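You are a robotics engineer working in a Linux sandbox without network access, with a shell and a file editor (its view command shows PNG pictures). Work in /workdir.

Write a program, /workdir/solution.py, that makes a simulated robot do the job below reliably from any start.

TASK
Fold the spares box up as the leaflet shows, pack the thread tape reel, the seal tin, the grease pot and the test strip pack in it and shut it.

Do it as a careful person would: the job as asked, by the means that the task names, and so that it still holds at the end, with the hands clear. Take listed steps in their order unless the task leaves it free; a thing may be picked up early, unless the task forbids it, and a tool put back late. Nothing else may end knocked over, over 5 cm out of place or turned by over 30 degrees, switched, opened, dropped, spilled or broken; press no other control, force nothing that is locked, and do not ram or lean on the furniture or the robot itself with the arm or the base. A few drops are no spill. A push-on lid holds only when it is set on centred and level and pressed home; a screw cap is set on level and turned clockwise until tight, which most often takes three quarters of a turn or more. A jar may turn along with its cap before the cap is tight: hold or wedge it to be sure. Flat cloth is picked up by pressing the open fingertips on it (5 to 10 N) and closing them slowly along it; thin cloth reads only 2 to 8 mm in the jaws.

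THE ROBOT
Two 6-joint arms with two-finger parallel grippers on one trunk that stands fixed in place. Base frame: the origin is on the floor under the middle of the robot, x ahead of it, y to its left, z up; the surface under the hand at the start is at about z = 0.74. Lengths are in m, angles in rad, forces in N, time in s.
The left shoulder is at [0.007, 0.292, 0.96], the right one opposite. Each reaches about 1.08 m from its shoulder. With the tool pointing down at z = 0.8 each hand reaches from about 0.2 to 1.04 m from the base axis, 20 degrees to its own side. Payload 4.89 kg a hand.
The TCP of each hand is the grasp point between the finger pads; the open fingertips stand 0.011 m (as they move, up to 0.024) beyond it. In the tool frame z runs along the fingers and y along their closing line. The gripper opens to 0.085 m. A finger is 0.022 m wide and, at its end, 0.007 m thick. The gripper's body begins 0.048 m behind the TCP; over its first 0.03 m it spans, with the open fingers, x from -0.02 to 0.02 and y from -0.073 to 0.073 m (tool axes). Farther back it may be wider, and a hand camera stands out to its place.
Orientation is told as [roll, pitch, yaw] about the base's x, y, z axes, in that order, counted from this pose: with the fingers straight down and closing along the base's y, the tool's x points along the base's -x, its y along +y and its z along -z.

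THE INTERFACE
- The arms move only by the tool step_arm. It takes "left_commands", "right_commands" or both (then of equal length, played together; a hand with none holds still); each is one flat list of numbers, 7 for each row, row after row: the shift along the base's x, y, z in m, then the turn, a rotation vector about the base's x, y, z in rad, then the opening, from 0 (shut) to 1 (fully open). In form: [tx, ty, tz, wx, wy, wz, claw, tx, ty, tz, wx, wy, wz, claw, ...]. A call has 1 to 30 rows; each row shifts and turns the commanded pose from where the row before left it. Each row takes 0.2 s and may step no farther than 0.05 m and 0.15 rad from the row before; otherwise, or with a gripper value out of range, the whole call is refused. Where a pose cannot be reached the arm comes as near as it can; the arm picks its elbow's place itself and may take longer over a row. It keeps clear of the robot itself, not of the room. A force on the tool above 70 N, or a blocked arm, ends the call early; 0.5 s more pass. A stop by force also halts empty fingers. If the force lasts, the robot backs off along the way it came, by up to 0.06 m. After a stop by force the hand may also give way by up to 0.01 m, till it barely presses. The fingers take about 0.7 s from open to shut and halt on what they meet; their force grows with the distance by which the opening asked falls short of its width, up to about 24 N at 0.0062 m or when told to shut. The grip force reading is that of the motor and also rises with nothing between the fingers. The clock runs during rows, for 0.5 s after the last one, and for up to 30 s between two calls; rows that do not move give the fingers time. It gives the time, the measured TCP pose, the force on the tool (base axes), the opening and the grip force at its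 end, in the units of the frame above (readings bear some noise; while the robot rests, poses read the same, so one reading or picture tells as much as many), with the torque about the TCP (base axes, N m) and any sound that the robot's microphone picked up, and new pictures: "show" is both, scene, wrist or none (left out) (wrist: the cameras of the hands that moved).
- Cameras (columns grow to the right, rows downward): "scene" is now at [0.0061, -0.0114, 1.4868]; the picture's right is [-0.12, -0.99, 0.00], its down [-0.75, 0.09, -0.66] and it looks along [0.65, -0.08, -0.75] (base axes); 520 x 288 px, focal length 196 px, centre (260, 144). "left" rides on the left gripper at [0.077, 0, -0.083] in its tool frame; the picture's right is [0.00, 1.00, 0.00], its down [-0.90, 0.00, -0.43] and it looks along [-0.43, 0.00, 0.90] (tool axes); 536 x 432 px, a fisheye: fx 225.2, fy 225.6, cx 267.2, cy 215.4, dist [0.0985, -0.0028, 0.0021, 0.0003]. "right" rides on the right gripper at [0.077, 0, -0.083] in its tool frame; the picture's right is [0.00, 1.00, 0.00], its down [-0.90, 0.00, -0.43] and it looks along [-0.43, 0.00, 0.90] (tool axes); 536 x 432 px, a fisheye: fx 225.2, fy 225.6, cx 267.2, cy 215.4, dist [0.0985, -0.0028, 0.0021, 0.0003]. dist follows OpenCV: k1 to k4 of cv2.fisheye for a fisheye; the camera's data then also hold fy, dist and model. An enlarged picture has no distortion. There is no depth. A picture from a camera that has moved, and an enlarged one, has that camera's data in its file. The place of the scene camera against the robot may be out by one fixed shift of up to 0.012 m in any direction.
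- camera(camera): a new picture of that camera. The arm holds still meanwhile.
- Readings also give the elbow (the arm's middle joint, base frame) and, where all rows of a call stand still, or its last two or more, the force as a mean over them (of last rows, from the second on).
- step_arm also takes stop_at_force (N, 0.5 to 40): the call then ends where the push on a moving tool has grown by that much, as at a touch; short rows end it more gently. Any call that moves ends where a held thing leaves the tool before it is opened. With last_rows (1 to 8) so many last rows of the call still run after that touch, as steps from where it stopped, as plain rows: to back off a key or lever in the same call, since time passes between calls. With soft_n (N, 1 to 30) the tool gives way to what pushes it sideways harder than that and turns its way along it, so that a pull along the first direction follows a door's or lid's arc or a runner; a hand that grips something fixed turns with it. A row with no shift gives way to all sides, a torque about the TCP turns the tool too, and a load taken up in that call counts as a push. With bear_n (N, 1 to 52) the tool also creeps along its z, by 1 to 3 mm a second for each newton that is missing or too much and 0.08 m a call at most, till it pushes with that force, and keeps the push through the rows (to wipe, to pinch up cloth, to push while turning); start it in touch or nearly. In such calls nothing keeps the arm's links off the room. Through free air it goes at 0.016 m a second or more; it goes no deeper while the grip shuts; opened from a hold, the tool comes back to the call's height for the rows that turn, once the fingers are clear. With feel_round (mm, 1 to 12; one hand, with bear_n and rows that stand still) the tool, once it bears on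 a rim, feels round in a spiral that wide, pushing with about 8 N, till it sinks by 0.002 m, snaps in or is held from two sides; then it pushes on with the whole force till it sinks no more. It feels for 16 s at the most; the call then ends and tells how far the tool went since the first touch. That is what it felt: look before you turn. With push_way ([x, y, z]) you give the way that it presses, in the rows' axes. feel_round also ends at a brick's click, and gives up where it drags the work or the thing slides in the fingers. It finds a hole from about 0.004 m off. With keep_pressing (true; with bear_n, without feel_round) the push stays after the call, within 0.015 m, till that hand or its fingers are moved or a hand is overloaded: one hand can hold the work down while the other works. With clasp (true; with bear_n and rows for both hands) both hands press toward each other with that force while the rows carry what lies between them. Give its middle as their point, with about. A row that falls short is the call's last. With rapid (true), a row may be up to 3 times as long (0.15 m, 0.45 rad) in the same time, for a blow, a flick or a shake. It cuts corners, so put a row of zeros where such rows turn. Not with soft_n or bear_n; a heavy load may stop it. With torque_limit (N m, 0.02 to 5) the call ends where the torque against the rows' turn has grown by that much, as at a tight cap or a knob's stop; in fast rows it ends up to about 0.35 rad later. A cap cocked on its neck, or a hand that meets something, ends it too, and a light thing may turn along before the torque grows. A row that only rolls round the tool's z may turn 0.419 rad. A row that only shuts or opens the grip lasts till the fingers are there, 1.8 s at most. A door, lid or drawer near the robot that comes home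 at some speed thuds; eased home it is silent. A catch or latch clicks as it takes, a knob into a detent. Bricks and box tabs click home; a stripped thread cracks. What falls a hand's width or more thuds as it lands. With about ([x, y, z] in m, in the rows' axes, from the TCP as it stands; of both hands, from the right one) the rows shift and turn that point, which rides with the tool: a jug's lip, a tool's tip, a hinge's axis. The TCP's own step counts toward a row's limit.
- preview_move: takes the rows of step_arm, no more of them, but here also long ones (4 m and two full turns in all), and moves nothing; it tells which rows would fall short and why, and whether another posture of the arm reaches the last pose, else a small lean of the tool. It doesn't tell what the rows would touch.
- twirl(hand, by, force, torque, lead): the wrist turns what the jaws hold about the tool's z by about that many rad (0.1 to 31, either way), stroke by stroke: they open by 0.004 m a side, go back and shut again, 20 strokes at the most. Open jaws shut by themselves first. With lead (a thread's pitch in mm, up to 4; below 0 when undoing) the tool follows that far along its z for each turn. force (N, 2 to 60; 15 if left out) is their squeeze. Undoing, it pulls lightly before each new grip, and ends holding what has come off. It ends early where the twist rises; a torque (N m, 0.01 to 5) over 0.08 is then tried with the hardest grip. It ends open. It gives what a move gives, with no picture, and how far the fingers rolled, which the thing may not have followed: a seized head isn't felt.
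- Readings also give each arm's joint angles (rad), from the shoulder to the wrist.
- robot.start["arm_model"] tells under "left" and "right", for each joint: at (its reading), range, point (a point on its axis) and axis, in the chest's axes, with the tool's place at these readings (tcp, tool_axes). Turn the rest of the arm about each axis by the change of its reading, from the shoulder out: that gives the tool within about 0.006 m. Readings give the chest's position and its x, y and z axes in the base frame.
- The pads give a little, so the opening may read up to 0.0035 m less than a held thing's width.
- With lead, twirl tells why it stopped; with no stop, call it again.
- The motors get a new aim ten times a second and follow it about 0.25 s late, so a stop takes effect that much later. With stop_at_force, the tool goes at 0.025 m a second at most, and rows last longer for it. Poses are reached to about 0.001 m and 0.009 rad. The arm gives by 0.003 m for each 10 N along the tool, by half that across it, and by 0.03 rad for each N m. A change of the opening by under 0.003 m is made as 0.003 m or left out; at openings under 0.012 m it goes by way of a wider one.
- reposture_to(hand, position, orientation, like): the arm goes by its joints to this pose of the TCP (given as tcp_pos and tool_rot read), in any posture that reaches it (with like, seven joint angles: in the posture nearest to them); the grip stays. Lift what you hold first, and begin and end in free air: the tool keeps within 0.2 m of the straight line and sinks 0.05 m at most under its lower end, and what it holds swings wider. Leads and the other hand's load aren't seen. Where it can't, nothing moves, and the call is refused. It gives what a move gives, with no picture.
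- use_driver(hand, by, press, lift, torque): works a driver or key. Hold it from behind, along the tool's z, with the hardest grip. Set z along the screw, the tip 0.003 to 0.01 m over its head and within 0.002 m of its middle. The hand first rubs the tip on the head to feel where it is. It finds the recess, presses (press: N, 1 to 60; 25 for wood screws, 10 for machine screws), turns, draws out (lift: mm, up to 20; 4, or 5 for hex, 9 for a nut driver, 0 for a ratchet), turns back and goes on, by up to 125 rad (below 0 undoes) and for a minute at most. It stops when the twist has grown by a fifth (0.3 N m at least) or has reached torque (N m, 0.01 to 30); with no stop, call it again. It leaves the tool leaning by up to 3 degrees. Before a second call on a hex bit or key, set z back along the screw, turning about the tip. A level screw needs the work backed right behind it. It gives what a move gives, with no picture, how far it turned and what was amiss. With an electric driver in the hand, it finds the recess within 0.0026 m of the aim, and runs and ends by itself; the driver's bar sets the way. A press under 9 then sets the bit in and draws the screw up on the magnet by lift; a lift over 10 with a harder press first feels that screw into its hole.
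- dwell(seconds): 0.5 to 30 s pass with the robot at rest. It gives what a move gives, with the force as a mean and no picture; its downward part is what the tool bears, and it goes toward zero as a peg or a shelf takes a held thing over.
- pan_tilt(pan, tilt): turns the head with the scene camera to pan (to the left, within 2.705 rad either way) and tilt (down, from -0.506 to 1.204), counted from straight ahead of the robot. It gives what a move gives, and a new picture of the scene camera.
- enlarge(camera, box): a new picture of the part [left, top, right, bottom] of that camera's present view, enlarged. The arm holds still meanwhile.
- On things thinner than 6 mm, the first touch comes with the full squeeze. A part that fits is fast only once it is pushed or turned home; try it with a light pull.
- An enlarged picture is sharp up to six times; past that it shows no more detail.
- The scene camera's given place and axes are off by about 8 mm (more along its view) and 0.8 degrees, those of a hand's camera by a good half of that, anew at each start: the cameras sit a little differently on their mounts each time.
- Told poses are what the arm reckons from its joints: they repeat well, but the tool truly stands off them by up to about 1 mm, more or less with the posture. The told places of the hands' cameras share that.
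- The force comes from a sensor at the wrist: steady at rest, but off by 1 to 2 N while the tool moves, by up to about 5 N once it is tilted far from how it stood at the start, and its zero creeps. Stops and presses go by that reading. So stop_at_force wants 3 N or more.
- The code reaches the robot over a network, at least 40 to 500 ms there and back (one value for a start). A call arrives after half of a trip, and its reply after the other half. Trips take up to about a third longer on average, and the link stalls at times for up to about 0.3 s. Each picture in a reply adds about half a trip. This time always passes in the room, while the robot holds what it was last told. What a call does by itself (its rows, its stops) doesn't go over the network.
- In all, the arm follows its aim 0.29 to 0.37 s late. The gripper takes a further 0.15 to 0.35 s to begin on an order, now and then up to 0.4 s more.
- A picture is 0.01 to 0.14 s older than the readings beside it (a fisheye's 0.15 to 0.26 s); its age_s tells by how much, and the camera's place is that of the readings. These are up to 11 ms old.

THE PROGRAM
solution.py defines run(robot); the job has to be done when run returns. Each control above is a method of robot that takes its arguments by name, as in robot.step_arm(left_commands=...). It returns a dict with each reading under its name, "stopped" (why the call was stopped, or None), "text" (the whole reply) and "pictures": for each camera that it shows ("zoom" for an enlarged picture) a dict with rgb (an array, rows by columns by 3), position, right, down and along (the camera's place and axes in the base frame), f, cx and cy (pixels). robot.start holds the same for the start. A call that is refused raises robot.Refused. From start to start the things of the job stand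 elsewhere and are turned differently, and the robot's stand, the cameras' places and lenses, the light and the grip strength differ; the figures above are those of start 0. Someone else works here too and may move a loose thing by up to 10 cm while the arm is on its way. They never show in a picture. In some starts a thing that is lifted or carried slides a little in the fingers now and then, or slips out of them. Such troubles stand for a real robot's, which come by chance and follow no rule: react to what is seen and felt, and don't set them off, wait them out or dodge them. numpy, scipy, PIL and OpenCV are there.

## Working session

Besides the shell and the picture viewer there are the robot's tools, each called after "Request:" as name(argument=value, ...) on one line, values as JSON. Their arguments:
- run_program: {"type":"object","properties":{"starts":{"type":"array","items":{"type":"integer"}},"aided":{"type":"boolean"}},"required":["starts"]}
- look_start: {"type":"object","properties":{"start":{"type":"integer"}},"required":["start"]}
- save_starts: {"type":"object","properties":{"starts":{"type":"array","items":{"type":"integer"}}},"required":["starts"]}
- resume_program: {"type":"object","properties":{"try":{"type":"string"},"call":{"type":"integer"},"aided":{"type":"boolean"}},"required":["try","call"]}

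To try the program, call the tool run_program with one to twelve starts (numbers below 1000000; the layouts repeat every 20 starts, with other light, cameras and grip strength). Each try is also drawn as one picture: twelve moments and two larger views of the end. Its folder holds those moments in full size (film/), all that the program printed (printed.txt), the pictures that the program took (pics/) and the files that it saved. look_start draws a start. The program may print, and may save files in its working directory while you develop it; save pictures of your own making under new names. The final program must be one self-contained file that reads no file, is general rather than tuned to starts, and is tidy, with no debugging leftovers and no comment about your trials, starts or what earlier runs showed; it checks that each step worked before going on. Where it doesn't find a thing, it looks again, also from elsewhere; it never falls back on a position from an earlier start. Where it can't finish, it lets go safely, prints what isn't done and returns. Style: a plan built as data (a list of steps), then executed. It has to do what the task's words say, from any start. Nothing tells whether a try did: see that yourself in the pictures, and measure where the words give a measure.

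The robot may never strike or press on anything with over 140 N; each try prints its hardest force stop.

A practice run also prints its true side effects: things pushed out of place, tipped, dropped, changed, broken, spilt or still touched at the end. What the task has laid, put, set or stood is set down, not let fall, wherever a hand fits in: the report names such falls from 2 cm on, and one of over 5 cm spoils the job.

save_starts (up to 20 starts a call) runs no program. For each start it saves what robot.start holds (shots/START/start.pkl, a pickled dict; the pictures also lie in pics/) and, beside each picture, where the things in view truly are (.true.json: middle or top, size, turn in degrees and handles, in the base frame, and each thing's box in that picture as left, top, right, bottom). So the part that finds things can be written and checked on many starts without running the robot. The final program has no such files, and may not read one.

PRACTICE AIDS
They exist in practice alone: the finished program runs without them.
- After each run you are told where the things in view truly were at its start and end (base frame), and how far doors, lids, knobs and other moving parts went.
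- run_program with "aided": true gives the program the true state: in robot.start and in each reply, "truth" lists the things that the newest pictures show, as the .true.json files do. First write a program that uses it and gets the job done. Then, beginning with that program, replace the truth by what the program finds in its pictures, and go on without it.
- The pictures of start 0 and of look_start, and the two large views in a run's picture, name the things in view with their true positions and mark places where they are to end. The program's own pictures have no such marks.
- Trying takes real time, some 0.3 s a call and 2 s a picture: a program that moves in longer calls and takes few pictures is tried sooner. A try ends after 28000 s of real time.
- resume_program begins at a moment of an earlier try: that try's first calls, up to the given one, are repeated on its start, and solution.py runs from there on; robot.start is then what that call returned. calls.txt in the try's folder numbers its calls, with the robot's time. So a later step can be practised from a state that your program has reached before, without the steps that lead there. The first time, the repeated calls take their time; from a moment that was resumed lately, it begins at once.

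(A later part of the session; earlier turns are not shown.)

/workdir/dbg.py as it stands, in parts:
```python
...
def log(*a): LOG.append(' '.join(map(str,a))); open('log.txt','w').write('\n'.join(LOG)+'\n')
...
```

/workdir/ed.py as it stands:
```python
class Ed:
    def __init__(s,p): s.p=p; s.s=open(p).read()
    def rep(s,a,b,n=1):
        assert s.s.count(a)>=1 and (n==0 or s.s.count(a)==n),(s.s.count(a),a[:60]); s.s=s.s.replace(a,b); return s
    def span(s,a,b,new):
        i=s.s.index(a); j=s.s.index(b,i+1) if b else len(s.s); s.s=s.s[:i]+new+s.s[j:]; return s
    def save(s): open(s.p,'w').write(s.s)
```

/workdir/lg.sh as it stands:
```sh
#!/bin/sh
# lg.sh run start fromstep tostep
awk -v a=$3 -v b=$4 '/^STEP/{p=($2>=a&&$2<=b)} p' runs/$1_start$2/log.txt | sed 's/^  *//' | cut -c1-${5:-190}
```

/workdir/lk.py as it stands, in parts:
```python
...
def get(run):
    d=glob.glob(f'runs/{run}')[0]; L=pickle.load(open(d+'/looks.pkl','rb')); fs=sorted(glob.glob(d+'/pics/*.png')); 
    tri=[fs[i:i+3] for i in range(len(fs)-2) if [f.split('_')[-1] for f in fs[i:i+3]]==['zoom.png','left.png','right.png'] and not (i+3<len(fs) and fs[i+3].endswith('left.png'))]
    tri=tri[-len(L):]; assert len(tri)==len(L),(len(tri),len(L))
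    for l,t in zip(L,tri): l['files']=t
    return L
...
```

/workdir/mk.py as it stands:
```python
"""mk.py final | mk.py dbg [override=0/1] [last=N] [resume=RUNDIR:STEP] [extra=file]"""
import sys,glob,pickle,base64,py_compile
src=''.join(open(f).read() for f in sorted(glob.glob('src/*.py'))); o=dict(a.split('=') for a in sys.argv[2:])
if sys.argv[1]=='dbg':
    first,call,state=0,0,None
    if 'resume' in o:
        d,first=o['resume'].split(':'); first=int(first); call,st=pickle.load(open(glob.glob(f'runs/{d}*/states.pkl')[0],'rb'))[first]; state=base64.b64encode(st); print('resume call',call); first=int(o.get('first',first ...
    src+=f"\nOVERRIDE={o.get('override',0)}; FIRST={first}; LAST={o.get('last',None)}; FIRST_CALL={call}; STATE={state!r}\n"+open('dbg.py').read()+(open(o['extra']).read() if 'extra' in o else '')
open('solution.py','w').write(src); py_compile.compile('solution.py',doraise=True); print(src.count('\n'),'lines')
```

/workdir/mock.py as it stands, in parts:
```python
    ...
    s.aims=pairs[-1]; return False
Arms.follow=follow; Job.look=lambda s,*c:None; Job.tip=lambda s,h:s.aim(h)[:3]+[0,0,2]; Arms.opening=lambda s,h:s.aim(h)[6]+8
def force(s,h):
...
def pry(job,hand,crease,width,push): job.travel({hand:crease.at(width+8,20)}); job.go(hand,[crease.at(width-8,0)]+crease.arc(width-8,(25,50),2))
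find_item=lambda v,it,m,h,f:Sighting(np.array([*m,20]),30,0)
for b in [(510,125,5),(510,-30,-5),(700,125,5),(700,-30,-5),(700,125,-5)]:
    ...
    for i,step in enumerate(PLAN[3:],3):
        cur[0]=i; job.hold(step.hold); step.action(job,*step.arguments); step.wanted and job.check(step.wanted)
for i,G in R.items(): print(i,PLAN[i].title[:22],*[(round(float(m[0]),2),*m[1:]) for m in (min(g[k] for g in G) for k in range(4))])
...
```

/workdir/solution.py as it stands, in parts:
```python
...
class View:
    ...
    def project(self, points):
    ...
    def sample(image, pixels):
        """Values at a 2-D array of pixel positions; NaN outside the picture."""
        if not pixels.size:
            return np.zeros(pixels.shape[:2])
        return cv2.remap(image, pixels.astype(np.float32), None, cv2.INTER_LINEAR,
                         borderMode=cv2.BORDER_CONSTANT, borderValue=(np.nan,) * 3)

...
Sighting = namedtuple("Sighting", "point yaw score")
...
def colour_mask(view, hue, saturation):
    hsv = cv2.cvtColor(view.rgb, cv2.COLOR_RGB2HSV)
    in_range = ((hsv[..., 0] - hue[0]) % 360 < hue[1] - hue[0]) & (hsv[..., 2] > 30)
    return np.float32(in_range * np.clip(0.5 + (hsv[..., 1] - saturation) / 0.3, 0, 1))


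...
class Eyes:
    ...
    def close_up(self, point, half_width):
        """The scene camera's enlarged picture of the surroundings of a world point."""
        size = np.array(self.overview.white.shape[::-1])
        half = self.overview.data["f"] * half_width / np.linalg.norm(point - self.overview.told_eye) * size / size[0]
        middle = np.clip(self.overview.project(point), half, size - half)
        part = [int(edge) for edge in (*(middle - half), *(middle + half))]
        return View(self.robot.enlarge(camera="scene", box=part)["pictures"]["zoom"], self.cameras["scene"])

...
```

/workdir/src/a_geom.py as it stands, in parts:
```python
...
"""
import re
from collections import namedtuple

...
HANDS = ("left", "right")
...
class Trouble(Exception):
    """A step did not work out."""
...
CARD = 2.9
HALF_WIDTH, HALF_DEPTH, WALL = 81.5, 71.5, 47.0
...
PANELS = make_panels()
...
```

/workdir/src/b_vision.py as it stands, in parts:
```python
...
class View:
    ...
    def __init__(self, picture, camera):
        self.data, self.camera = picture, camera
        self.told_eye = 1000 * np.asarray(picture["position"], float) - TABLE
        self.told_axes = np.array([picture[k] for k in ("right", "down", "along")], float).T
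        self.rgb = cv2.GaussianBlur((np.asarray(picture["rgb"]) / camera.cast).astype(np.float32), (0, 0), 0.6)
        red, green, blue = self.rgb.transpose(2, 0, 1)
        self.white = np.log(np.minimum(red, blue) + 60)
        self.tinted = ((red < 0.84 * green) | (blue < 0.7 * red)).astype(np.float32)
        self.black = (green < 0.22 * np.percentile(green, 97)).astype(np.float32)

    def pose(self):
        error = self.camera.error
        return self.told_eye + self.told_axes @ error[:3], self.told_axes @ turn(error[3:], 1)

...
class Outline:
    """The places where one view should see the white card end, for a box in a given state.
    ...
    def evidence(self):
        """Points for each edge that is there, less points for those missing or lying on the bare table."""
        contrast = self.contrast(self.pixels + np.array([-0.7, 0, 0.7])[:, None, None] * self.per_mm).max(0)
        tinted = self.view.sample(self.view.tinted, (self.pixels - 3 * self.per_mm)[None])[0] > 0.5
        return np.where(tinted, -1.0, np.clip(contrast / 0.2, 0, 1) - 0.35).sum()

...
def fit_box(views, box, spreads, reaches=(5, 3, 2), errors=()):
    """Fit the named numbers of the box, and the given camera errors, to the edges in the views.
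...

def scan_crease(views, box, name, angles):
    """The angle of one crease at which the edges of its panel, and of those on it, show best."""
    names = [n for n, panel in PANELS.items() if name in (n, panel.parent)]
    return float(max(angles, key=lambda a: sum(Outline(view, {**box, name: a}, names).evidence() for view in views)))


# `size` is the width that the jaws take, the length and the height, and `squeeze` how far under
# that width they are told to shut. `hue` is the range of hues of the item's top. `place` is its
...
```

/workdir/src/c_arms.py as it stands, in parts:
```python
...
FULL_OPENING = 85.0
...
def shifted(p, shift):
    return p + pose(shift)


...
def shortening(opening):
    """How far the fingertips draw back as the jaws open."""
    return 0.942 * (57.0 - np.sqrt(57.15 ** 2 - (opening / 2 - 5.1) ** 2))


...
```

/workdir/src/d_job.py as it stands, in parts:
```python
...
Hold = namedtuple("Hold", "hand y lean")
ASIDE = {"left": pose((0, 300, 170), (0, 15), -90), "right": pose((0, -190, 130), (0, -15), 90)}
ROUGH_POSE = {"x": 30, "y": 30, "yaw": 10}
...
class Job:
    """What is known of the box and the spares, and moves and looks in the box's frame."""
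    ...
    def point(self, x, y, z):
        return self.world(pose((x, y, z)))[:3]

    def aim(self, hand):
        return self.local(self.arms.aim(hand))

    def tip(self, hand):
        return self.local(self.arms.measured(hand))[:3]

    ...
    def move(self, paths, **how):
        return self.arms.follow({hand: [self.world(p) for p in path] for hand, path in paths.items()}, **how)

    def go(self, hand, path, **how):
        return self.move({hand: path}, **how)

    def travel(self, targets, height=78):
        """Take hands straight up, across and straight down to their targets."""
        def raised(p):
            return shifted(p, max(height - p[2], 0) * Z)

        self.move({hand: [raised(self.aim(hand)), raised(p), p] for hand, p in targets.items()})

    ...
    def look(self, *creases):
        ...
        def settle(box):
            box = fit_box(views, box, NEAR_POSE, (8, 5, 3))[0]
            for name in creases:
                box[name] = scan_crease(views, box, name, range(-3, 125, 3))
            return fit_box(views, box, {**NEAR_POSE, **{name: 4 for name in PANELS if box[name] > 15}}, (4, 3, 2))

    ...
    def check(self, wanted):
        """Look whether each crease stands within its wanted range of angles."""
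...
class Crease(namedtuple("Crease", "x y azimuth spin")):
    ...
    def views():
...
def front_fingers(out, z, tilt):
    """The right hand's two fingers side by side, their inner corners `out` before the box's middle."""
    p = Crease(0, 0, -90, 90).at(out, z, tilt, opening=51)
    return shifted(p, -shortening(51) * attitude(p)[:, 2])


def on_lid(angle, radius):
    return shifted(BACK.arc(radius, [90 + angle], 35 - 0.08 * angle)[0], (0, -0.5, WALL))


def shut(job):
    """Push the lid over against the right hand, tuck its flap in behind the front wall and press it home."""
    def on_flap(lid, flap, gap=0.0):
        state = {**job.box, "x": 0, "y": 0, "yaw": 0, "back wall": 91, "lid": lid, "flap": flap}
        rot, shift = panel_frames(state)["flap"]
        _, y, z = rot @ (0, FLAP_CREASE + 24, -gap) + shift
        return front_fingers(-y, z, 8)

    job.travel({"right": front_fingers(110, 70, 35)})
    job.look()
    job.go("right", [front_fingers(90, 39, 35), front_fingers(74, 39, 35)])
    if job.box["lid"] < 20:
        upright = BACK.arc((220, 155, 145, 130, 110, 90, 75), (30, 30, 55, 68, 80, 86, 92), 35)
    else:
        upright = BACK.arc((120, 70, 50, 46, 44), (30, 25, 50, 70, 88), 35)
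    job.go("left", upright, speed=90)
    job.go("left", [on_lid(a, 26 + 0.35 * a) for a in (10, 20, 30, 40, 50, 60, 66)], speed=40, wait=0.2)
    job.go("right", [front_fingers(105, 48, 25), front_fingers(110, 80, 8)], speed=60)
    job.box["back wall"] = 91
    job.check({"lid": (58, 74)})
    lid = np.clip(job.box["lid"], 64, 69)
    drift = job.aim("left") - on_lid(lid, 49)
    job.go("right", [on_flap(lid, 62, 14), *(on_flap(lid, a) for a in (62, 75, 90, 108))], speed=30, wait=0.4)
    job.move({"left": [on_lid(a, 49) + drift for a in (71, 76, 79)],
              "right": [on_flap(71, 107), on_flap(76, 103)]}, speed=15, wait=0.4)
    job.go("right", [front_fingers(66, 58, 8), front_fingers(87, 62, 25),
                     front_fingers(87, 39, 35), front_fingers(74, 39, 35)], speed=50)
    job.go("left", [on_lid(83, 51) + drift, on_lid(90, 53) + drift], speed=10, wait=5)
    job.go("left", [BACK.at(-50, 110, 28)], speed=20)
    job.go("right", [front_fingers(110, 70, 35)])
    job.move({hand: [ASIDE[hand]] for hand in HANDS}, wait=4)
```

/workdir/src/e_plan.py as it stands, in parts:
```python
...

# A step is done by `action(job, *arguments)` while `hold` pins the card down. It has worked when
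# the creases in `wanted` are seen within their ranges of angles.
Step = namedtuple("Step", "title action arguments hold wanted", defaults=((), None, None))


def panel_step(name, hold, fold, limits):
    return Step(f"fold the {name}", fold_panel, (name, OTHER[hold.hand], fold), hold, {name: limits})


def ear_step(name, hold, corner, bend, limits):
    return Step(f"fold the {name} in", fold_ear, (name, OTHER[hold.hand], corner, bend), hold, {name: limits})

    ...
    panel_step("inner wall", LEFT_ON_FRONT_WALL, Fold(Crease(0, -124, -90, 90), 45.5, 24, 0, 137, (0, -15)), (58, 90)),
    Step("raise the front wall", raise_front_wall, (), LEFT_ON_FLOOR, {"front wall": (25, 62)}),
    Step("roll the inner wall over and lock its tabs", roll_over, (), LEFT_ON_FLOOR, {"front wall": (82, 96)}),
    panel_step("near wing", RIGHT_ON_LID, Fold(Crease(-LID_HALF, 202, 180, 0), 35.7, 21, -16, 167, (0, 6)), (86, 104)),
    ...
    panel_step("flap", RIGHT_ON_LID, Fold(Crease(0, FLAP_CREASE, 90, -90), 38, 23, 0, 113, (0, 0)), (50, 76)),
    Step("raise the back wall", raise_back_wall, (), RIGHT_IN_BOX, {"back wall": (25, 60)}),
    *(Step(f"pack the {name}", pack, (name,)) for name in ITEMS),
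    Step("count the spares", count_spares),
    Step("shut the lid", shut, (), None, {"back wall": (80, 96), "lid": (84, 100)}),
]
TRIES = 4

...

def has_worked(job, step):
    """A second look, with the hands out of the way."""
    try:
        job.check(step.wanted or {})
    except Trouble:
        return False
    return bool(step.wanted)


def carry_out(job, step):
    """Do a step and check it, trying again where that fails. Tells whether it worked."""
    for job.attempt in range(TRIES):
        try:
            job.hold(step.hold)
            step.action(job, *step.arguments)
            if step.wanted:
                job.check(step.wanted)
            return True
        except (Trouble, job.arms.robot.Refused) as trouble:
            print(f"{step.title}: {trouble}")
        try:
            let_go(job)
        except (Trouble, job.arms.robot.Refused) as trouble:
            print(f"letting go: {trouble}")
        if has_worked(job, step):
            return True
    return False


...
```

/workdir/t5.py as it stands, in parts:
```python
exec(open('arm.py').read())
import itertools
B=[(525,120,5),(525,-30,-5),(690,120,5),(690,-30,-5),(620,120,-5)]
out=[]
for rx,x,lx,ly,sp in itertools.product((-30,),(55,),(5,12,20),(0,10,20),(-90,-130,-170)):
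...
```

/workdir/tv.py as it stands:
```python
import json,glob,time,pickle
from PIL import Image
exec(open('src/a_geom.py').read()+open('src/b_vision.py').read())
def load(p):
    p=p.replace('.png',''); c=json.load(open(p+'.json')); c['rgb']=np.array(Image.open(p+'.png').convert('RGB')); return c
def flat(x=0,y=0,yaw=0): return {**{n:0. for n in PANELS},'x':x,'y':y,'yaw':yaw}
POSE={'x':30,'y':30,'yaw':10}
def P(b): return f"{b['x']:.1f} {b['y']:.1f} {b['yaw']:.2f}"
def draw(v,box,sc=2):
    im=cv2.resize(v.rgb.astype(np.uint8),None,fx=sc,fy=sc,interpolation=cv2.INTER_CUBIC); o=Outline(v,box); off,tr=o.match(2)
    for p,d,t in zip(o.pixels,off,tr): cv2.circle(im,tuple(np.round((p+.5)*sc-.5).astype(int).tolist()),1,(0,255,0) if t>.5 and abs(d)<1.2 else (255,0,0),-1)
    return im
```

View /workdir/v/a.png

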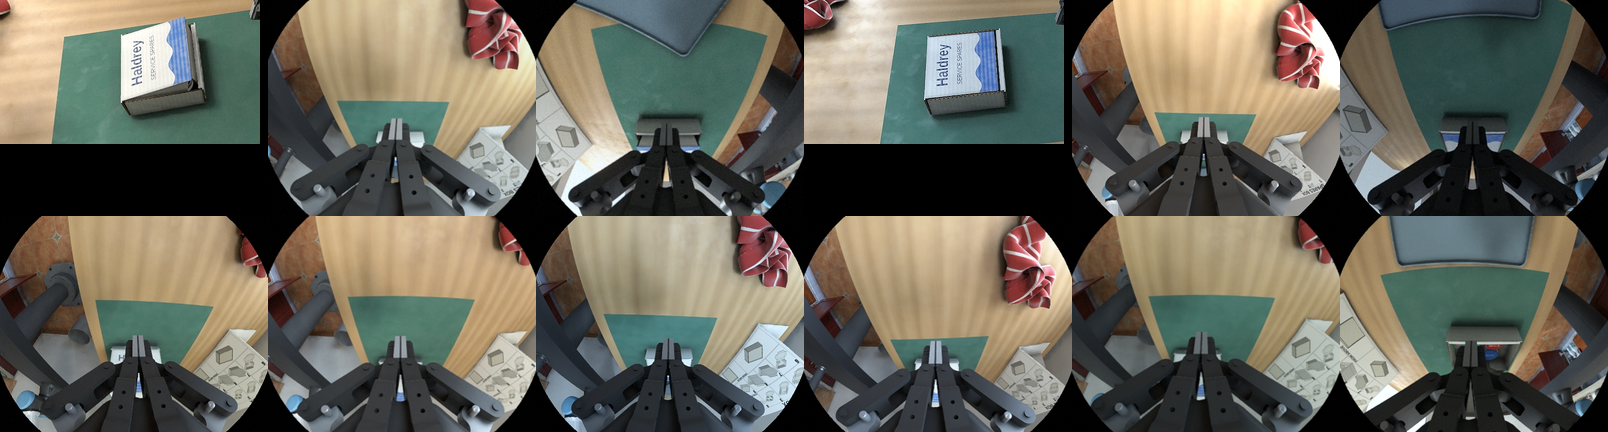

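```bash
cd /workdir && python3 - <<'E'
from ed import Ed
e=Ed('src/b_vision.py')
e.rep('''        self.white = np.log(''','''        # The blue print on the lid counts as card.
        red = np.maximum(red, np.minimum(red + 3 * (blue - 1.1 * green), blue))
        self.white = np.log(''')
e.span('def scan_crease','# `size` is','''def scan_creases(views, box, creases):
    """The angles of the creases at which the edges of their panels, and of those on them, show best."""
    names = [name for name, panel in PANELS.items() if name in creases or panel.parent in creases]
    angles = range(-3, 125, 3) if len(creases) == 1 else range(0, 101, 4)
    states = (dict(zip(creases, choice)) for choice in itertools.product(angles, repeat=len(creases)))
    return max(states, key=lambda state: sum(Outline(view, {**box, **state}, names).evidence() for view in views))


''').save()
Ed('src/a_geom.py').rep('import re\n','import itertools\nimport re\n').save()
e=Ed('src/d_job.py')
e.rep('''            for name in creases:
                box[name] = scan_crease(views, box, name, range(-3, 125, 3))
''','''            box.update(scan_creases(views, box, creases) if creases else {})
''')
e.rep('ASIDE = {"left": pose((0, 300, 170), (0, 15), -90), "right": pose((0, -190, 130), (0, -15), 90)}','''ASIDE = {"left": pose((0, 300, 170), (0, 25), -90, FULL_OPENING),
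         "right": pose((0, -190, 130), (0, -25), 90, FULL_OPENING)}''')
e.span('''    job.move({"left": [on_lid(a, 49) + drift''',None,'''    job.move({"left": [on_lid(a, 49) + drift for a in (70, 73, 75)],
              "right": [on_flap(71, 107), on_flap(76, 103)]}, speed=15, wait=0.2)
    job.go("right", [front_fingers(67, 57, 8), front_fingers(72, 100, 0), front_fingers(38, 100, 0)], speed=80)
    job.go("right", [front_fingers(38, 82, 0)], speed=40)
    job.move({"left": [on_lid(79, 49) + drift], "right": [front_fingers(40, 45, 0)]}, speed=20, wait=0.4)
    if job.tip("right")[2] + shortening(51) > WALL + CARD + 4:
        raise Trouble("the lid did not go home")
    job.go("left", [shifted(job.aim("left"), (0, 6, 12))], speed=10, wait=6)
    job.go("right", [front_fingers(38, 50, 0), front_fingers(38, 60, 0)], speed=6)
    job.travel(ASIDE, height=100)
    job.move({hand: [ASIDE[hand]] for hand in HANDS}, wait=4)
    job.box["flap"] = 87
''')
e.rep('''    job.travel({"right": front_fingers(110, 70, 35)})
''','''    job.travel({"right": front_fingers(110, 70, 35)})
    job.box["flap"] = 63
''').save()
E
cat > t8.py <<'E'
exec(open('lk.py').read().split("if __name__")[0])
NEAR={'x':8,'y':8,'yaw':3}
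def one(a):
    run,l=a; V=views(l); t=time.time(); b={**l['before']['box'],'back wall':88,'lid':92,'flap':87}
    b=fit_box(V,b,NEAR,(8,5,3))[0]; s=scan_creases(V,b,l['creases']); b.update(s)
    b,sh=fit_box(V,b,{**NEAR,**{n:4 for n in PANELS if b[n]>15}},(4,3,2))
    return f"{run} {l['n']} true {l['truth']['back wall']:.0f} {l['truth']['lid']:.0f} scan {list(s.values())} fit {b['back wall']:.0f} {b['lid']:.0f} {sh:.2f} {time.time()-t:.0f}s"
from multiprocessing import Pool
J=[(r,l) for r in ('042_start0','048_start14','046_start1','046_start2','046_start3','046_start5') for l in [l for l in get(r) if len(l['creases'])==2][::2][:3]]
print('\n'.join(Pool(4).map(one,J)))
E
OMP_NUM_THREADS=1 python3 t8.py; nproc
```

```text
042_start0 281 true 87 93 scan [88, 92] fit 86 94 0.47 10s
048_start14 371 true 86 81 scan [84, 84] fit 82 86 0.42 10s
046_start1 355 true 97 42 scan [52, 40] fit 50 42 0.43 9s
046_start1 386 true 83 83 scan [84, 84] fit 84 85 0.54 9s
046_start2 356 true 96 48 scan [96, 92] fit 96 91 0.35 9s
046_start2 389 true 98 48 scan [44, 56] fit 45 55 0.38 9s
046_start2 421 true 98 48 scan [48, 52] fit 49 50 0.38 9s
046_start3 369 true 97 43 scan [56, 36] fit 55 38 0.41 9s
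046_start3 401 true 97 48 scan [48, 52] fit 48 52 0.45 9s
046_start3 432 true 96 48 scan [44, 56] fit 44 55 0.46 9s
046_start5 396 true 98 42 scan [48, 44] fit 48 44 0.44 9s
046_start5 422 true 98 42 scan [48, 44] fit 48 44 0.45 9s
046_start5 454 true 98 42 scan [48, 44] fit 49 43 0.41 5s
2
```

```bash
cd /workdir && python3 - <<'E'
from ed import Ed
e=Ed('src/d_job.py')
e.rep('''    job.box["flap"] = 87
''','''

def check_shut(job):
    """Look whether the lid lies level on the box, with its blue print along the front wall."""
    job.box["flap"] = 87
    job.check({"back wall": (81, 94), "lid": (85, 100)})
    view = job.eyes.close_up(job.point(0, 0, WALL), 200)
    band = view.project(np.array([[job.point(x, -48, WALL + CARD) for x in range(-60, 61, 10)]]))
    printed = np.mean(view.sample(colour_mask(view, (200, 250), 0.15), band) > 0.5) > 0.5
    if job.box["back wall"] + job.box["lid"] < 176 or not printed:
        raise Trouble("the lid does not lie level on the box")
''').save()
e=Ed('src/e_plan.py')
e.span('# A step is done by','def panel_step','''# A step is done by `action(job, *arguments)` while `hold` pins the card down. It has worked when
# neither that nor `check(job)` raises Trouble.
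Step = namedtuple("Step", "title action arguments hold check", defaults=((), None, None))


def stands(name, limits):
    """The check that a crease is seen within a range of angles."""
    return lambda job: job.check({name: limits})


''')
e.rep('hold, {name: limits})','hold, stands(name, limits))',2).rep('{"front wall": (25, 62)}','stands("front wall", (25, 62))').rep('{"front wall": (82, 96)}','stands("front wall", (82, 96))').rep('{"back wall": (25, 60)}','stands("back wall", (25, 60))')
e.rep('(), None, {"back wall": (80, 96), "lid": (84, 100)})','check=check_shut)')
e.span('def has_worked','def carry_out','''def has_worked(job, step):
    """A second look, with the hands out of the way."""
    try:
        (step.check or Job.look)(job)
    except Trouble:
        return False
    return bool(step.check)


''').rep('''            if step.wanted:
                job.check(step.wanted)''','''            if step.check:
                step.check(job)''').save()
Ed('dbg.py').rep('step.wanted','step.check').save()
Ed('mock.py').rep('; step.wanted and job.check(step.wanted)','; i<21 and step.check and step.check(job)').rep("find_item=lambda v,it,m,h,f:Sighting(np.array([*m,20]),30,0)","find_item=lambda v,it,m,h,f:Sighting(np.array([*m[:2],20]) if h!=70 else job.point(*it.place,20),30,0)").rep("s.aim(h)[:3]+[0,0,2]","s.aim(h)[:3]+[0,0,2.]").save()
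E
python3 mock.py | cut -c1-110; python3 mk.py dbg resume=046_start14:20 first=21; sed -i 's/^TRIES = 4/TRIES = 1/' solution.py
```

```text
3 fold the near side (34.0, 'finger', 'w3') (9.0, 'finger', 'palm') (0.46, 2) (0.65, 2)
4 fold the far side (25.0, 'finger', 'w3') (9.0, 'finger', 'block') (0.24, 2) (0.65, 2)
5 fold the far back ear  (52.0, 'finger', 'w3') (26.0, 'finger', 'palm') (0.53, 2) (0.65, 2)
6 fold the near back ear (48.0, 'finger', 'w3') (25.0, 'finger', 'block') (0.31, 2) (0.65, 2)
7 fold the far front ear (62.0, 'block', 'w3') (36.0, 'block', 'block') (0.52, 2) (0.59, 2)
8 fold the near front ea (59.0, 'block', 'w3') (33.0, 'block', 'block') (0.55, 2) (0.45, 2)
9 fold the inner wall (14.0, 'w3', 'block') (5.0, 'block', 'palm') (0.55, 2) (0.59, 2)
10 raise the front wall (83.0, 'w3', 'block') (61.0, 'block', 'block') (0.55, 2) (0.56, 2)
11 roll the inner wall ov (23.0, 'w2', 'w2') (6.0, 'finger', 'finger') (0.51, 2) (0.3, 2)
12 fold the near wing (31.0, 'finger', 'w3') (7.0, 'finger', 'palm') (0.2, 2) (0.59, 2)
13 fold the far wing (16.0, 'finger', 'w3') (5.0, 'finger', 'block') (0.27, 2) (0.74, 1)
14 fold the flap (68.0, 'block', 'w3') (46.0, 'block', 'block') (0.48, 2) (0.74, 1)
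15 raise the back wall (61.0, 'block', 'w3') (44.0, 'block', 'block') (0.32, 2) (0.73, 2)
16 pack the seal tin (250.0, 'finger', 'w3') (230.0, 'finger', 'block') (0.59, 2) (0.38, 2)
17 pack the test strip pa (244.0, 'finger', 'w3') (213.0, 'finger', 'finger') (0.59, 2) (0.75, 2)
18 pack the thread tape r (195.0, 'finger', 'w3') (175.0, 'finger', 'block') (0.59, 2) (0.38, 2)
19 pack the grease pot (196.0, 'finger', 'w3') (175.0, 'finger', 'block') (0.59, 2) (0.53, 2)
20 count the spares (215.0, 'finger', 'w3') (190.0, 'finger', 'block') (0.59, 2) (0.53, 2)
21 shut the lid (42.0, 'block', 'w3') (24.0, 'block', 'block') (0.52, 2) (0.54, 2)
[437.2000000000001]
resume call 351
1218 lines
```

Request:
resume_program(try="046_start14", call=351, aided=true)

```text
start 14: the program ran to its end; ended at 548 s after 26 calls; force stops 0; side effects: none; picture: runs/049_start14/film.png
truly, at the start (base frame, m): spares box middle [0.516, 0.036, 0.741], turned -43.0 degrees; thread tape reel middle [0.609, -0.39, 0.752], turned 59.0 degrees; spares box inside top [0.518, 0.037, 0.743], turned -43.0 degrees; seal tin middle [0.658, -0.308, 0.753], turned 59.0 degrees; grease pot middle [0.524, -0.339, 0.753], turned 59.0 degrees; test strip pack middle [0.568, -0.255, 0.752], turned 59.0 degrees; goods tray middle [0.575, -0.311, 0.745], turned 59.0 degrees; spares box back wall middle [0.581, 0.105, 0.741], turned to -0.0 degrees (shut 90.0, open 0.0); spares box left back ear middle [0.504, 0.176, 0.741], turned to 0.0 degrees (shut 90.0, open 0.0); spares box left side middle [0.439, 0.107, 0.741], turned to -0.0 degrees (shut 90.0, open 0.0); spares box right back ear middle [0.658, 0.034, 0.741], turned to 0.0 degrees (shut 90.0, open 0.0); spares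 box lid middle [0.642, 0.171, 0.741], turned to 0.0 degrees (shut 90.0, open 0.0); spares box right side middle [0.593, -0.036, 0.741], turned to -0.0 degrees (shut 90.0, open 0.0); spares box left lid wing middle [0.575, 0.238, 0.741], turned to 0.0 degrees (shut 90.0, open 0.0); spares box front wall middle [0.452, -0.034, 0.741], turned to -0.0 degrees (shut 90.0, open 0.0); spares box right lid wing middle [0.714, 0.109, 0.741], turned to 0.0 degrees (shut 90.0, open 0.0)
truly, at the end (base frame, m): spares box middle [0.547, 0.087, 0.741], turned 0.0 degrees; seal tin middle [0.515, 0.059, 0.752], turned 59.0 degrees; spares box wall top middle [0.548, 0.019, 0.788], turned to 91.8 degrees (shut 90.0, open 0.0); spares box lid flap middle [0.548, 0.028, 0.795], turned to 92.0 degrees (shut 90.0, open 0.0); spares box front wall middle [0.548, 0.015, 0.765], turned to 89.4 degrees (shut 90.0, open 0.0); spares box inner wall middle [0.548, 0.023, 0.765], turned to 87.3 degrees (shut 90.0, open 0.0); spares box left front ear middle [0.495, 0.019, 0.765], turned to 89.6 degrees (shut 90.0, open 0.0); spares box lid middle [0.547, 0.096, 0.801], turned to 82.7 degrees (shut 90.0, open 0.0); spares box left lid wing middle [0.471, 0.09, 0.784], turned to 92.8 degrees (shut 90.0, open 0.0); spares box right lid wing middle [0.623, 0.091, 0.784], turned to 94.3 degrees (shut 90.0, open 0.0); spares box left side middle [0.466, 0.087, 0.765], turned to 89.6 degrees (shut 90.0, open 0.0); spares box right side middle [0.629, 0.088, 0.765], turned to 89.5 degrees (shut 90.0, open 0.0); goods tray middle [0.575, -0.311, 0.745], turned 59.0 degrees; red tea towel middle [0.736, 0.525, 0.762], its own corners [[0.777, 0.507, 0.741], [0.831, 0.438, 0.784], [0.676, 0.501,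 0.741], [0.737, 0.642, 0.741]], 21% lying open; spares box back wall middle [0.547, 0.16, 0.765], turned to 86.3 degrees (shut 90.0, open 0.0); box leaflet middle [0.961, -0.031, 0.873], turned -89.0 degrees
truly, parts that move: spares box back wall turns from 90 (shut) to 0 (open) degrees: -0 at the start, -0 to 90.7 on the way, 86.3 at the end; spares box left back ear turns from 90 (shut) to 0 (open) degrees: 0 at the start, 0 to 93.9 on the way, 89.5 at the end; spares box left side turns from 90 (shut) to 0 (open) degrees: -0 at the start, -0 to 89.6 on the way, 89.6 at the end; spares box right back ear turns from 90 (shut) to 0 (open) degrees: 0 at the start, 0 to 94.1 on the way, 94.1 at the end; spares box lid turns from 90 (shut) to 0 (open) degrees: 0 at the start, 0 to 83.8 on the way, 82.7 at the end; spares box right side turns from 90 (shut) to 0 (open) degrees: -0 at the start, -0 to 89.5 on the way, 89.5 at the end; spares box left lid wing turns from 90 (shut) to 0 (open) degrees: 0 at the start, 0 to 92.8 on the way, 92.8 at the end; spares box front wall turns from 90 (shut) to 0 (open) degrees: -0 at the start, -0 to 90.5 on the way, 89.4 at the end
shut the lid: the lid did not go home
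FAILED shut the lid
```

```bash
cd /workdir && ./lg.sh 049 14 21 21 | tail -n +8
```

```text
look[0.38, 0.49] #363 at 547 89 0 err -0.3 0.9 0.3 LBE=94(90) BW=91 LID=64
#364 box0,-1 BW=90 LID=65 FL=105
#365 L[0.8,36.4,60.6] F[-2,6,11] o0.0 R[-0.3,-72.3,49.3] F[-1,-3,-2] o51.2g0 box0,-1 BW=91 LID=76 FL=101
#366 box0,-2 BW=90 LID=81 FL=96
#367 box0,-2 BW=90 LID=81 FL=96
#368 L[0.9,36.0,57.8] F[0,6,10] o0.0 R[0.0,-49.5,60.3] F[-6,-1,40] o58.8g15 box0,-2 BW=89 LID=84 FL=94
#369 box0,-2 BW=91 LID=81 FL=96
#370 box0,-2 BW=91 LID=81 FL=96
#371 box0,-2 BW=90 LID=81 FL=96
#372 box0,-3 BW=90 LID=81 FL=96
#373 box0,-3 BW=86 LID=83 FL=92
#374 box0,-3 LID=83 FL=92
look[0.27, 0.52] #377 at 547 87 0 err -0.3 4.1 0.6 LFE=90(82) LBE~90 BW~87 LID=83 FL=92(87)
```

```bash
cd /workdir; python3 mk.py dbg
```

```text
1218 lines
```

Request:
run_program(starts=[5,14,4,6], aided=true)

```text
start 5: the program ran to its end; ended at 645 s after 415 calls; force stops 0; side effects: none; picture: runs/050_start5/film.png
truly, at the start (base frame, m): spares box middle [0.708, -0.026, 0.741], turned -81.0 degrees; thread tape reel middle [0.746, -0.47, 0.752], turned 5.0 degrees; spares box inside top [0.709, -0.026, 0.743], turned -81.0 degrees; seal tin middle [0.841, -0.462, 0.753], turned 5.0 degrees; grease pot middle [0.737, -0.371, 0.753], turned 5.0 degrees; test strip pack middle [0.831, -0.357, 0.752], turned 5.0 degrees; spares box left front ear middle [0.595, 0.062, 0.741], turned to -0.0 degrees (shut 90.0, open 0.0); spares box left side middle [0.691, 0.077, 0.741], turned to -0.0 degrees (shut 90.0, open 0.0); spares box front wall middle [0.614, -0.042, 0.741], turned to -0.0 degrees (shut 90.0, open 0.0); spares box wall top middle [0.587, -0.046, 0.741], turned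 to -0.0 degrees (shut 90.0, open 0.0); spares box inner wall middle [0.561, -0.05, 0.741], turned to 0.0 degrees (shut 90.0, open 0.0); spares box left back ear middle [0.784, 0.092, 0.741], turned to 0.0 degrees (shut 90.0, open 0.0); spares box back wall middle [0.802, -0.011, 0.741], turned to -0.0 degrees (shut 90.0, open 0.0); spares box right front ear middle [0.628, -0.146, 0.741], turned to -0.0 degrees (shut 90.0, open 0.0); spares box right side middle [0.724, -0.13, 0.741], turned to -0.0 degrees (shut 90.0, open 0.0); spares box left lid wing middle [0.878, 0.097, 0.741], turned to 0.0 degrees (shut 90.0, open 0.0)
truly, at the end (base frame, m): spares box middle [0.668, -0.008, 0.741], turned 1.0 degrees; spares box wall top middle [0.67, -0.077, 0.788], turned to 90.7 degrees (shut 90.0, open 0.0); spares box front wall middle [0.67, -0.08, 0.765], turned to 89.4 degrees (shut 90.0, open 0.0); spares box inner wall middle [0.669, -0.073, 0.765], turned to 88.5 degrees (shut 90.0, open 0.0); spares box lid flap middle [0.669, -0.069, 0.764], turned to 86.7 degrees (shut 90.0, open 0.0); spares box lid middle [0.668, -0.002, 0.786], turned to 93.3 degrees (shut 90.0, open 0.0); spares box left lid wing middle [0.591, -0.006, 0.768], turned to 92.0 degrees (shut 90.0, open 0.0); spares box left side middle [0.586, -0.01, 0.765], turned to 89.6 degrees (shut 90.0, open 0.0); spares box right side middle [0.75, -0.006, 0.765], turned to 89.5 degrees (shut 90.0, open 0.0); goods tray middle [0.79, -0.396, 0.745], turned 5.0 degrees; spares box back wall middle [0.666, 0.064, 0.765], turned to 89.0 degrees (shut 90.0, open 0.0); red tea towel middle [0.936, 0.476, 0.762], its own corners [[0.976, 0.458, 0.741], [1.031, 0.389, 0.784], [0.876, 0.451, 0.741], [0.936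, 0.593, 0.741]], 21% lying open
truly, parts that move: spares box left front ear turns from 90 (shut) to 0 (open) degrees: -0 at the start, -22.3 to 142.8 on the way, 89.6 at the end; spares box left side turns from 90 (shut) to 0 (open) degrees: -0 at the start, -0 to 144.1 on the way, 89.6 at the end; spares box front wall turns from 90 (shut) to 0 (open) degrees: -0 at the start, -0 to 90.7 on the way, 89.4 at the end; spares box wall top turns from 90 (shut) to 0 (open) degrees: -0 at the start, -0 to 92.2 on the way, 90.7 at the end; spares box inner wall turns from 90 (shut) to 0 (open) degrees: 0 at the start, -0.1 to 122.5 on the way, 88.5 at the end; spares box left back ear turns from 90 (shut) to 0 (open) degrees: 0 at the start, -22.2 to 164.7 on the way, 92.6 at the end; spares box back wall turns from 90 (shut) to 0 (open) degrees: -0 at the start, -0.3 to 90.7 on the way, 89 at the end; spares box right front ear turns from 90 (shut) to 0 (open) degrees: -0 at the start, -22 to 139.4 on the way, 89.6 at the end
fold the far side: the card's edge slipped off the fingers
done 640

start 14: the program ran to its end; ended at 591 s after 389 calls; force stops 0; side effects: none; picture: runs/050_start14/film.png
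truly, at the start (base frame, m): spares box middle [0.516, 0.036, 0.741], turned -43.0 degrees; thread tape reel middle [0.609, -0.39, 0.752], turned 59.0 degrees; spares box inside top [0.518, 0.037, 0.743], turned -43.0 degrees; seal tin middle [0.658, -0.308, 0.753], turned 59.0 degrees; grease pot middle [0.524, -0.339, 0.753], turned 59.0 degrees; test strip pack middle [0.568, -0.255, 0.752], turned 59.0 degrees; goods tray middle [0.575, -0.311, 0.745], turned 59.0 degrees; spares box back wall middle [0.581, 0.105, 0.741], turned to -0.0 degrees (shut 90.0, open 0.0); spares box left back ear middle [0.504, 0.176, 0.741], turned to 0.0 degrees (shut 90.0, open 0.0); spares box left side middle [0.439, 0.107, 0.741], turned to -0.0 degrees (shut 90.0, open 0.0); spares box right back ear middle [0.658, 0.034, 0.741], turned to 0.0 degrees (shut 90.0, open 0.0); spares box lid middle [0.642, 0.171, 0.741], turned to 0.0 degrees (shut 90.0, open 0.0); spares box right side middle [0.593, -0.036, 0.741], turned to -0.0 degrees (shut 90.0, open 0.0); spares box left lid wing middle [0.575, 0.238, 0.741], turned to 0.0 degrees (shut 90.0, open 0.0); spares box front wall middle [0.452, -0.034, 0.741], turned to -0.0 degrees (shut 90.0, open 0.0); spares box right lid wing middle [0.714, 0.109, 0.741], turned to 0.0 degrees (shut 90.0, open 0.0)
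truly, at the end (base frame, m): spares box middle [0.539, 0.085, 0.741], turned 1.0 degrees; spares box wall top middle [0.539, 0.016, 0.788], turned to 93.3 degrees (shut 90.0, open 0.0); spares box front wall middle [0.539, 0.013, 0.765], turned to 89.4 degrees (shut 90.0, open 0.0); spares box inner wall middle [0.539, 0.02, 0.765], turned to 85.9 degrees (shut 90.0, open 0.0); spares box lid flap middle [0.539, 0.024, 0.764], turned to 84.8 degrees (shut 90.0, open 0.0); spares box left front ear middle [0.487, 0.016, 0.765], turned to 89.6 degrees (shut 90.0, open 0.0); spares box lid middle [0.539, 0.092, 0.786], turned to 94.9 degrees (shut 90.0, open 0.0); goods tray middle [0.575, -0.311, 0.745], turned 59.0 degrees; spares box left side middle [0.457, 0.084, 0.765], turned to 89.8 degrees (shut 90.0, open 0.0); spares box right side middle [0.62, 0.085, 0.765], turned to 89.7 degrees (shut 90.0, open 0.0); spares box right lid wing middle [0.613, 0.09, 0.768], turned to 96.9 degrees (shut 90.0, open 0.0); spares box left lid wing middle [0.462, 0.089, 0.768], turned to 93.0 degrees (shut 90.0, open 0.0); spares box back wall middle [0.538, 0.157, 0.765], turned to 87.6 degrees (shut 90.0, open 0.0); red tea towel middle [0.736, 0.525, 0.762], its own corners [[0.777, 0.507, 0.741], [0.831, 0.438, 0.784], [0.676, 0.501, 0.741], [0.737, 0.642, 0.741]], 21% lying open; box leaflet middle [0.961, -0.031, 0.873], turned -89.0 degrees
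truly, parts that move: spares box back wall turns from 90 (shut) to 0 (open) degrees: -0 at the start, -0.6 to 90.7 on the way, 87.6 at the end; spares box left back ear turns from 90 (shut) to 0 (open) degrees: 0 at the start, -22.9 to 160.4 on the way, 90.8 at the end; spares box left side turns from 90 (shut) to 0 (open) degrees: -0 at the start, -0 to 144.4 on the way, 89.8 at the end; spares box right back ear turns from 90 (shut) to 0 (open) degrees: 0 at the start, -17.9 to 161.1 on the way, 90.7 at the end; spares box lid turns from 90 (shut) to 0 (open) degrees: 0 at the start, -0.3 to 94.9 on the way, 94.9 at the end; spares box right side turns from 90 (shut) to 0 (open) degrees: -0 at the start, -0 to 142.6 on the way, 89.7 at the end; spares box left lid wing turns from 90 (shut) to 0 (open) degrees: 0 at the start, 0 to 165.6 on the way, 93 at the end; spares box front wall turns from 90 (shut) to 0 (open) degrees: -0 at the start, -0.1 to 90.5 on the way, 89.4 at the end
done 585

start 4: the program ran to its end; ended at 753 s after 451 calls; force stops 0; side effects: none; picture: runs/050_start4/film.png
truly, at the start (base frame, m): spares box middle [0.605, 0.001, 0.741], turned 52.0 degrees; thread tape reel middle [0.68, -0.271, 0.752], turned -169.0 degrees; spares box inside top [0.604, 0.002, 0.743], turned 52.0 degrees; seal tin middle [0.587, -0.289, 0.753], turned -169.0 degrees; grease pot middle [0.699, -0.369, 0.753], turned -169.0 degrees; test strip pack middle [0.607, -0.392, 0.752], turned -169.0 degrees; spares box right side middle [0.67, 0.084, 0.741], turned to -0.0 degrees (shut 90.0, open 0.0); spares box right back ear middle [0.595, 0.142, 0.741], turned to 0.0 degrees (shut 90.0, open 0.0); spares box back wall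 middle [0.53, 0.06, 0.741], turned to -0.0 degrees (shut 90.0, open 0.0); spares box right front ear middle [0.747, 0.024, 0.741], turned to -0.0 degrees (shut 90.0, open 0.0); spares box front wall middle [0.68, -0.058, 0.741], turned to -0.0 degrees (shut 90.0, open 0.0); spares box right lid wing middle [0.515, 0.192, 0.741], turned to 0.0 degrees (shut 90.0, open 0.0); spares box wall top middle [0.702, -0.074, 0.741], turned to -0.0 degrees (shut 90.0, open 0.0); spares box lid middle [0.459, 0.115, 0.741], turned to -0.0 degrees (shut 90.0, open 0.0); spares box inner wall middle [0.723, -0.09, 0.741], turned to 0.0 degrees (shut 90.0, open 0.0); spares box left side middle [0.541, -0.082, 0.741], turned to 0.0 degrees (shut 90.0, open 0.0)
truly, at the end (base frame, m): spares box middle [0.618, 0.068, 0.741], turned 3.0 degrees; spares box wall top middle [0.622, -0.001, 0.789], turned to 90.3 degrees (shut 90.0, open 0.0); spares box front wall middle [0.622, -0.004, 0.765], turned to 89.4 degrees (shut 90.0, open 0.0); spares box inner wall middle [0.622, 0.003, 0.765], turned to 88.9 degrees (shut 90.0, open 0.0); spares box lid flap middle [0.621, 0.007, 0.764], turned to 86.3 degrees (shut 90.0, open 0.0); spares box lid middle [0.618, 0.074, 0.786], turned to 93.6 degrees (shut 90.0, open 0.0); spares box right lid wing middle [0.693, 0.076, 0.768], turned to 95.4 degrees (shut 90.0, open 0.0); spares box right side middle [0.7, 0.072, 0.765], turned to 89.5 degrees (shut 90.0, open 0.0); spares box left lid wing middle [0.542, 0.068, 0.768], turned to 92.3 degrees (shut 90.0, open 0.0); spares box left side middle [0.537, 0.064, 0.765], turned to 89.5 degrees (shut 90.0, open 0.0); goods tray middle [0.644, -0.349, 0.745], turned -169.0 degrees; spares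 box back wall middle [0.614, 0.14, 0.765], turned to 88.5 degrees (shut 90.0, open 0.0); red tea towel middle [0.836, 0.525, 0.762], its own corners [[0.877, 0.507, 0.741], [0.931, 0.438, 0.784], [0.776, 0.501, 0.741], [0.837, 0.642, 0.741]], 21% lying open; box leaflet middle [1.0, -0.034, 0.873], turned -86.0 degrees
truly, parts that move: spares box right side turns from 90 (shut) to 0 (open) degrees: -0 at the start, -0 to 141.8 on the way, 89.5 at the end; spares box right back ear turns from 90 (shut) to 0 (open) degrees: 0 at the start, -15.9 to 161.8 on the way, 90.5 at the end; spares box back wall turns from 90 (shut) to 0 (open) degrees: -0 at the start, -0.5 to 90.7 on the way, 88.5 at the end; spares box right front ear turns from 90 (shut) to 0 (open) degrees: -0 at the start, -15.9 to 141.1 on the way, 89.6 at the end; spares box front wall turns from 90 (shut) to 0 (open) degrees: -0 at the start, -0 to 90.7 on the way, 89.4 at the end; spares box right lid wing turns from 90 (shut) to 0 (open) degrees: 0 at the start, 0 to 162.8 on the way, 95.4 at the end; spares box wall top turns from 90 (shut) to 0 (open) degrees: -0 at the start, -0 to 91.9 on the way, 90.3 at the end; spares box lid turns from 90 (shut) to 0 (open) degrees: -0 at the start, -0.2 to 93.6 on the way, 93.6 at the end
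fold the far side: the card's edge slipped off the fingers
fold the far wing: the card's edge slipped off the fingers
fold the flap: the flap stands at 112 degrees
done 746

start 6: the program ran to its end; ended at 655 s after 405 calls; force stops 1, the hardest at 70 N; side effects: none; picture: runs/050_start6/film.png
truly, at the start (base frame, m): spares box middle [0.487, 0.057, 0.741], turned -81.0 degrees; thread tape reel middle [0.434, -0.355, 0.752], turned -44.0 degrees; spares box inside top [0.488, 0.057, 0.743], turned -81.0 degrees; seal tin middle [0.502, -0.421, 0.753], turned -44.0 degrees; grease pot middle [0.503, -0.283, 0.753], turned -44.0 degrees; test strip pack middle [0.575, -0.345, 0.752], turned -44.0 degrees; goods tray middle [0.518, -0.339, 0.745], turned -44.0 degrees; spares box back wall middle [0.581, 0.071, 0.741], turned to -0.0 degrees (shut 90.0, open 0.0); spares box right back ear middle [0.596, -0.033, 0.741], turned to 0.0 degrees (shut 90.0, open 0.0); spares box right side middle [0.502, -0.047, 0.741], turned to -0.0 degrees (shut 90.0, open 0.0); spares box lid middle [0.67, 0.085, 0.741], turned to 0.0 degrees (shut 90.0, open 0.0); spares box left back ear middle [0.565, 0.175, 0.741], turned to 0.0 degrees (shut 90.0, open 0.0); spares box right lid wing middle [0.687, -0.009, 0.741], turned to 0.0 degrees (shut 90.0, open 0.0); spares box left side middle [0.471, 0.161, 0.741], turned to -0.0 degrees (shut 90.0, open 0.0); spares box front wall middle [0.392, 0.043, 0.741], turned to -0.0 degrees (shut 90.0, open 0.0); spares box left lid wing middle [0.659, 0.179, 0.741], turned to 0.0 degrees (shut 90.0, open 0.0)
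truly, at the end (base frame, m): spares box middle [0.543, 0.061, 0.741], turned 0.0 degrees; spares box wall top middle [0.543, -0.008, 0.788], turned to 93.1 degrees (shut 90.0, open 0.0); spares box front wall middle [0.543, -0.011, 0.765], turned to 89.4 degrees (shut 90.0, open 0.0); spares box inner wall middle [0.543, -0.004, 0.765], turned to 86.0 degrees (shut 90.0, open 0.0); spares box lid flap middle [0.543, 0.0, 0.765], turned to 85.3 degrees (shut 90.0, open 0.0); spares box left front ear middle [0.49, -0.007, 0.765], turned to 89.6 degrees (shut 90.0, open 0.0); spares box lid middle [0.543, 0.068, 0.786], turned to 94.4 degrees (shut 90.0, open 0.0); goods tray middle [0.519, -0.339, 0.745], turned -44.0 degrees; spares box left side middle [0.462, 0.061, 0.765], turned to 89.7 degrees (shut 90.0, open 0.0); spares box left lid wing middle [0.467, 0.066, 0.768], turned to 92.8 degrees (shut 90.0, open 0.0); spares box right side middle [0.625, 0.06, 0.765], turned to 89.7 degrees (shut 90.0, open 0.0); spares box right lid wing middle [0.618, 0.065, 0.768], turned to 96.1 degrees (shut 90.0, open 0.0); spares box back wall middle [0.544, 0.133, 0.765], turned to 87.6 degrees (shut 90.0, open 0.0); red tea towel middle [0.736, 0.526, 0.762], its own corners [[0.776, 0.508, 0.741], [0.831, 0.439, 0.784], [0.676, 0.501, 0.741], [0.736, 0.643, 0.741]], 21% lying open; box leaflet middle [0.951, 0.031, 0.873], turned -80.0 degrees
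truly, parts that move: spares box back wall turns from 90 (shut) to 0 (open) degrees: -0 at the start, -0.5 to 90.8 on the way, 87.6 at the end; spares box right back ear turns from 90 (shut) to 0 (open) degrees: 0 at the start, -16.4 to 163.3 on the way, 91.2 at the end; spares box right side turns from 90 (shut) to 0 (open) degrees: -0 at the start, -0 to 142 on the way, 89.7 at the end; spares box lid turns from 90 (shut) to 0 (open) degrees: 0 at the start, -0.2 to 94.4 on the way, 94.4 at the end; spares box left back ear turns from 90 (shut) to 0 (open) degrees: 0 at the start, -27.9 to 160.5 on the way, 91.1 at the end; spares box right lid wing turns from 90 (shut) to 0 (open) degrees: 0 at the start, 0 to 164.1 on the way, 96.1 at the end; spares box left side turns from 90 (shut) to 0 (open) degrees: -0 at the start, -0 to 146.6 on the way, 89.7 at the end; spares box front wall turns from 90 (shut) to 0 (open) degrees: -0 at the start, -0.1 to 90.6 on the way, 89.4 at the end
fold the near wing: stopped in row 4 (left hand): the force on the tool passed its limit at 70 N (the readings are from after the stop); the commanded pose is now the measured one
done 649
```

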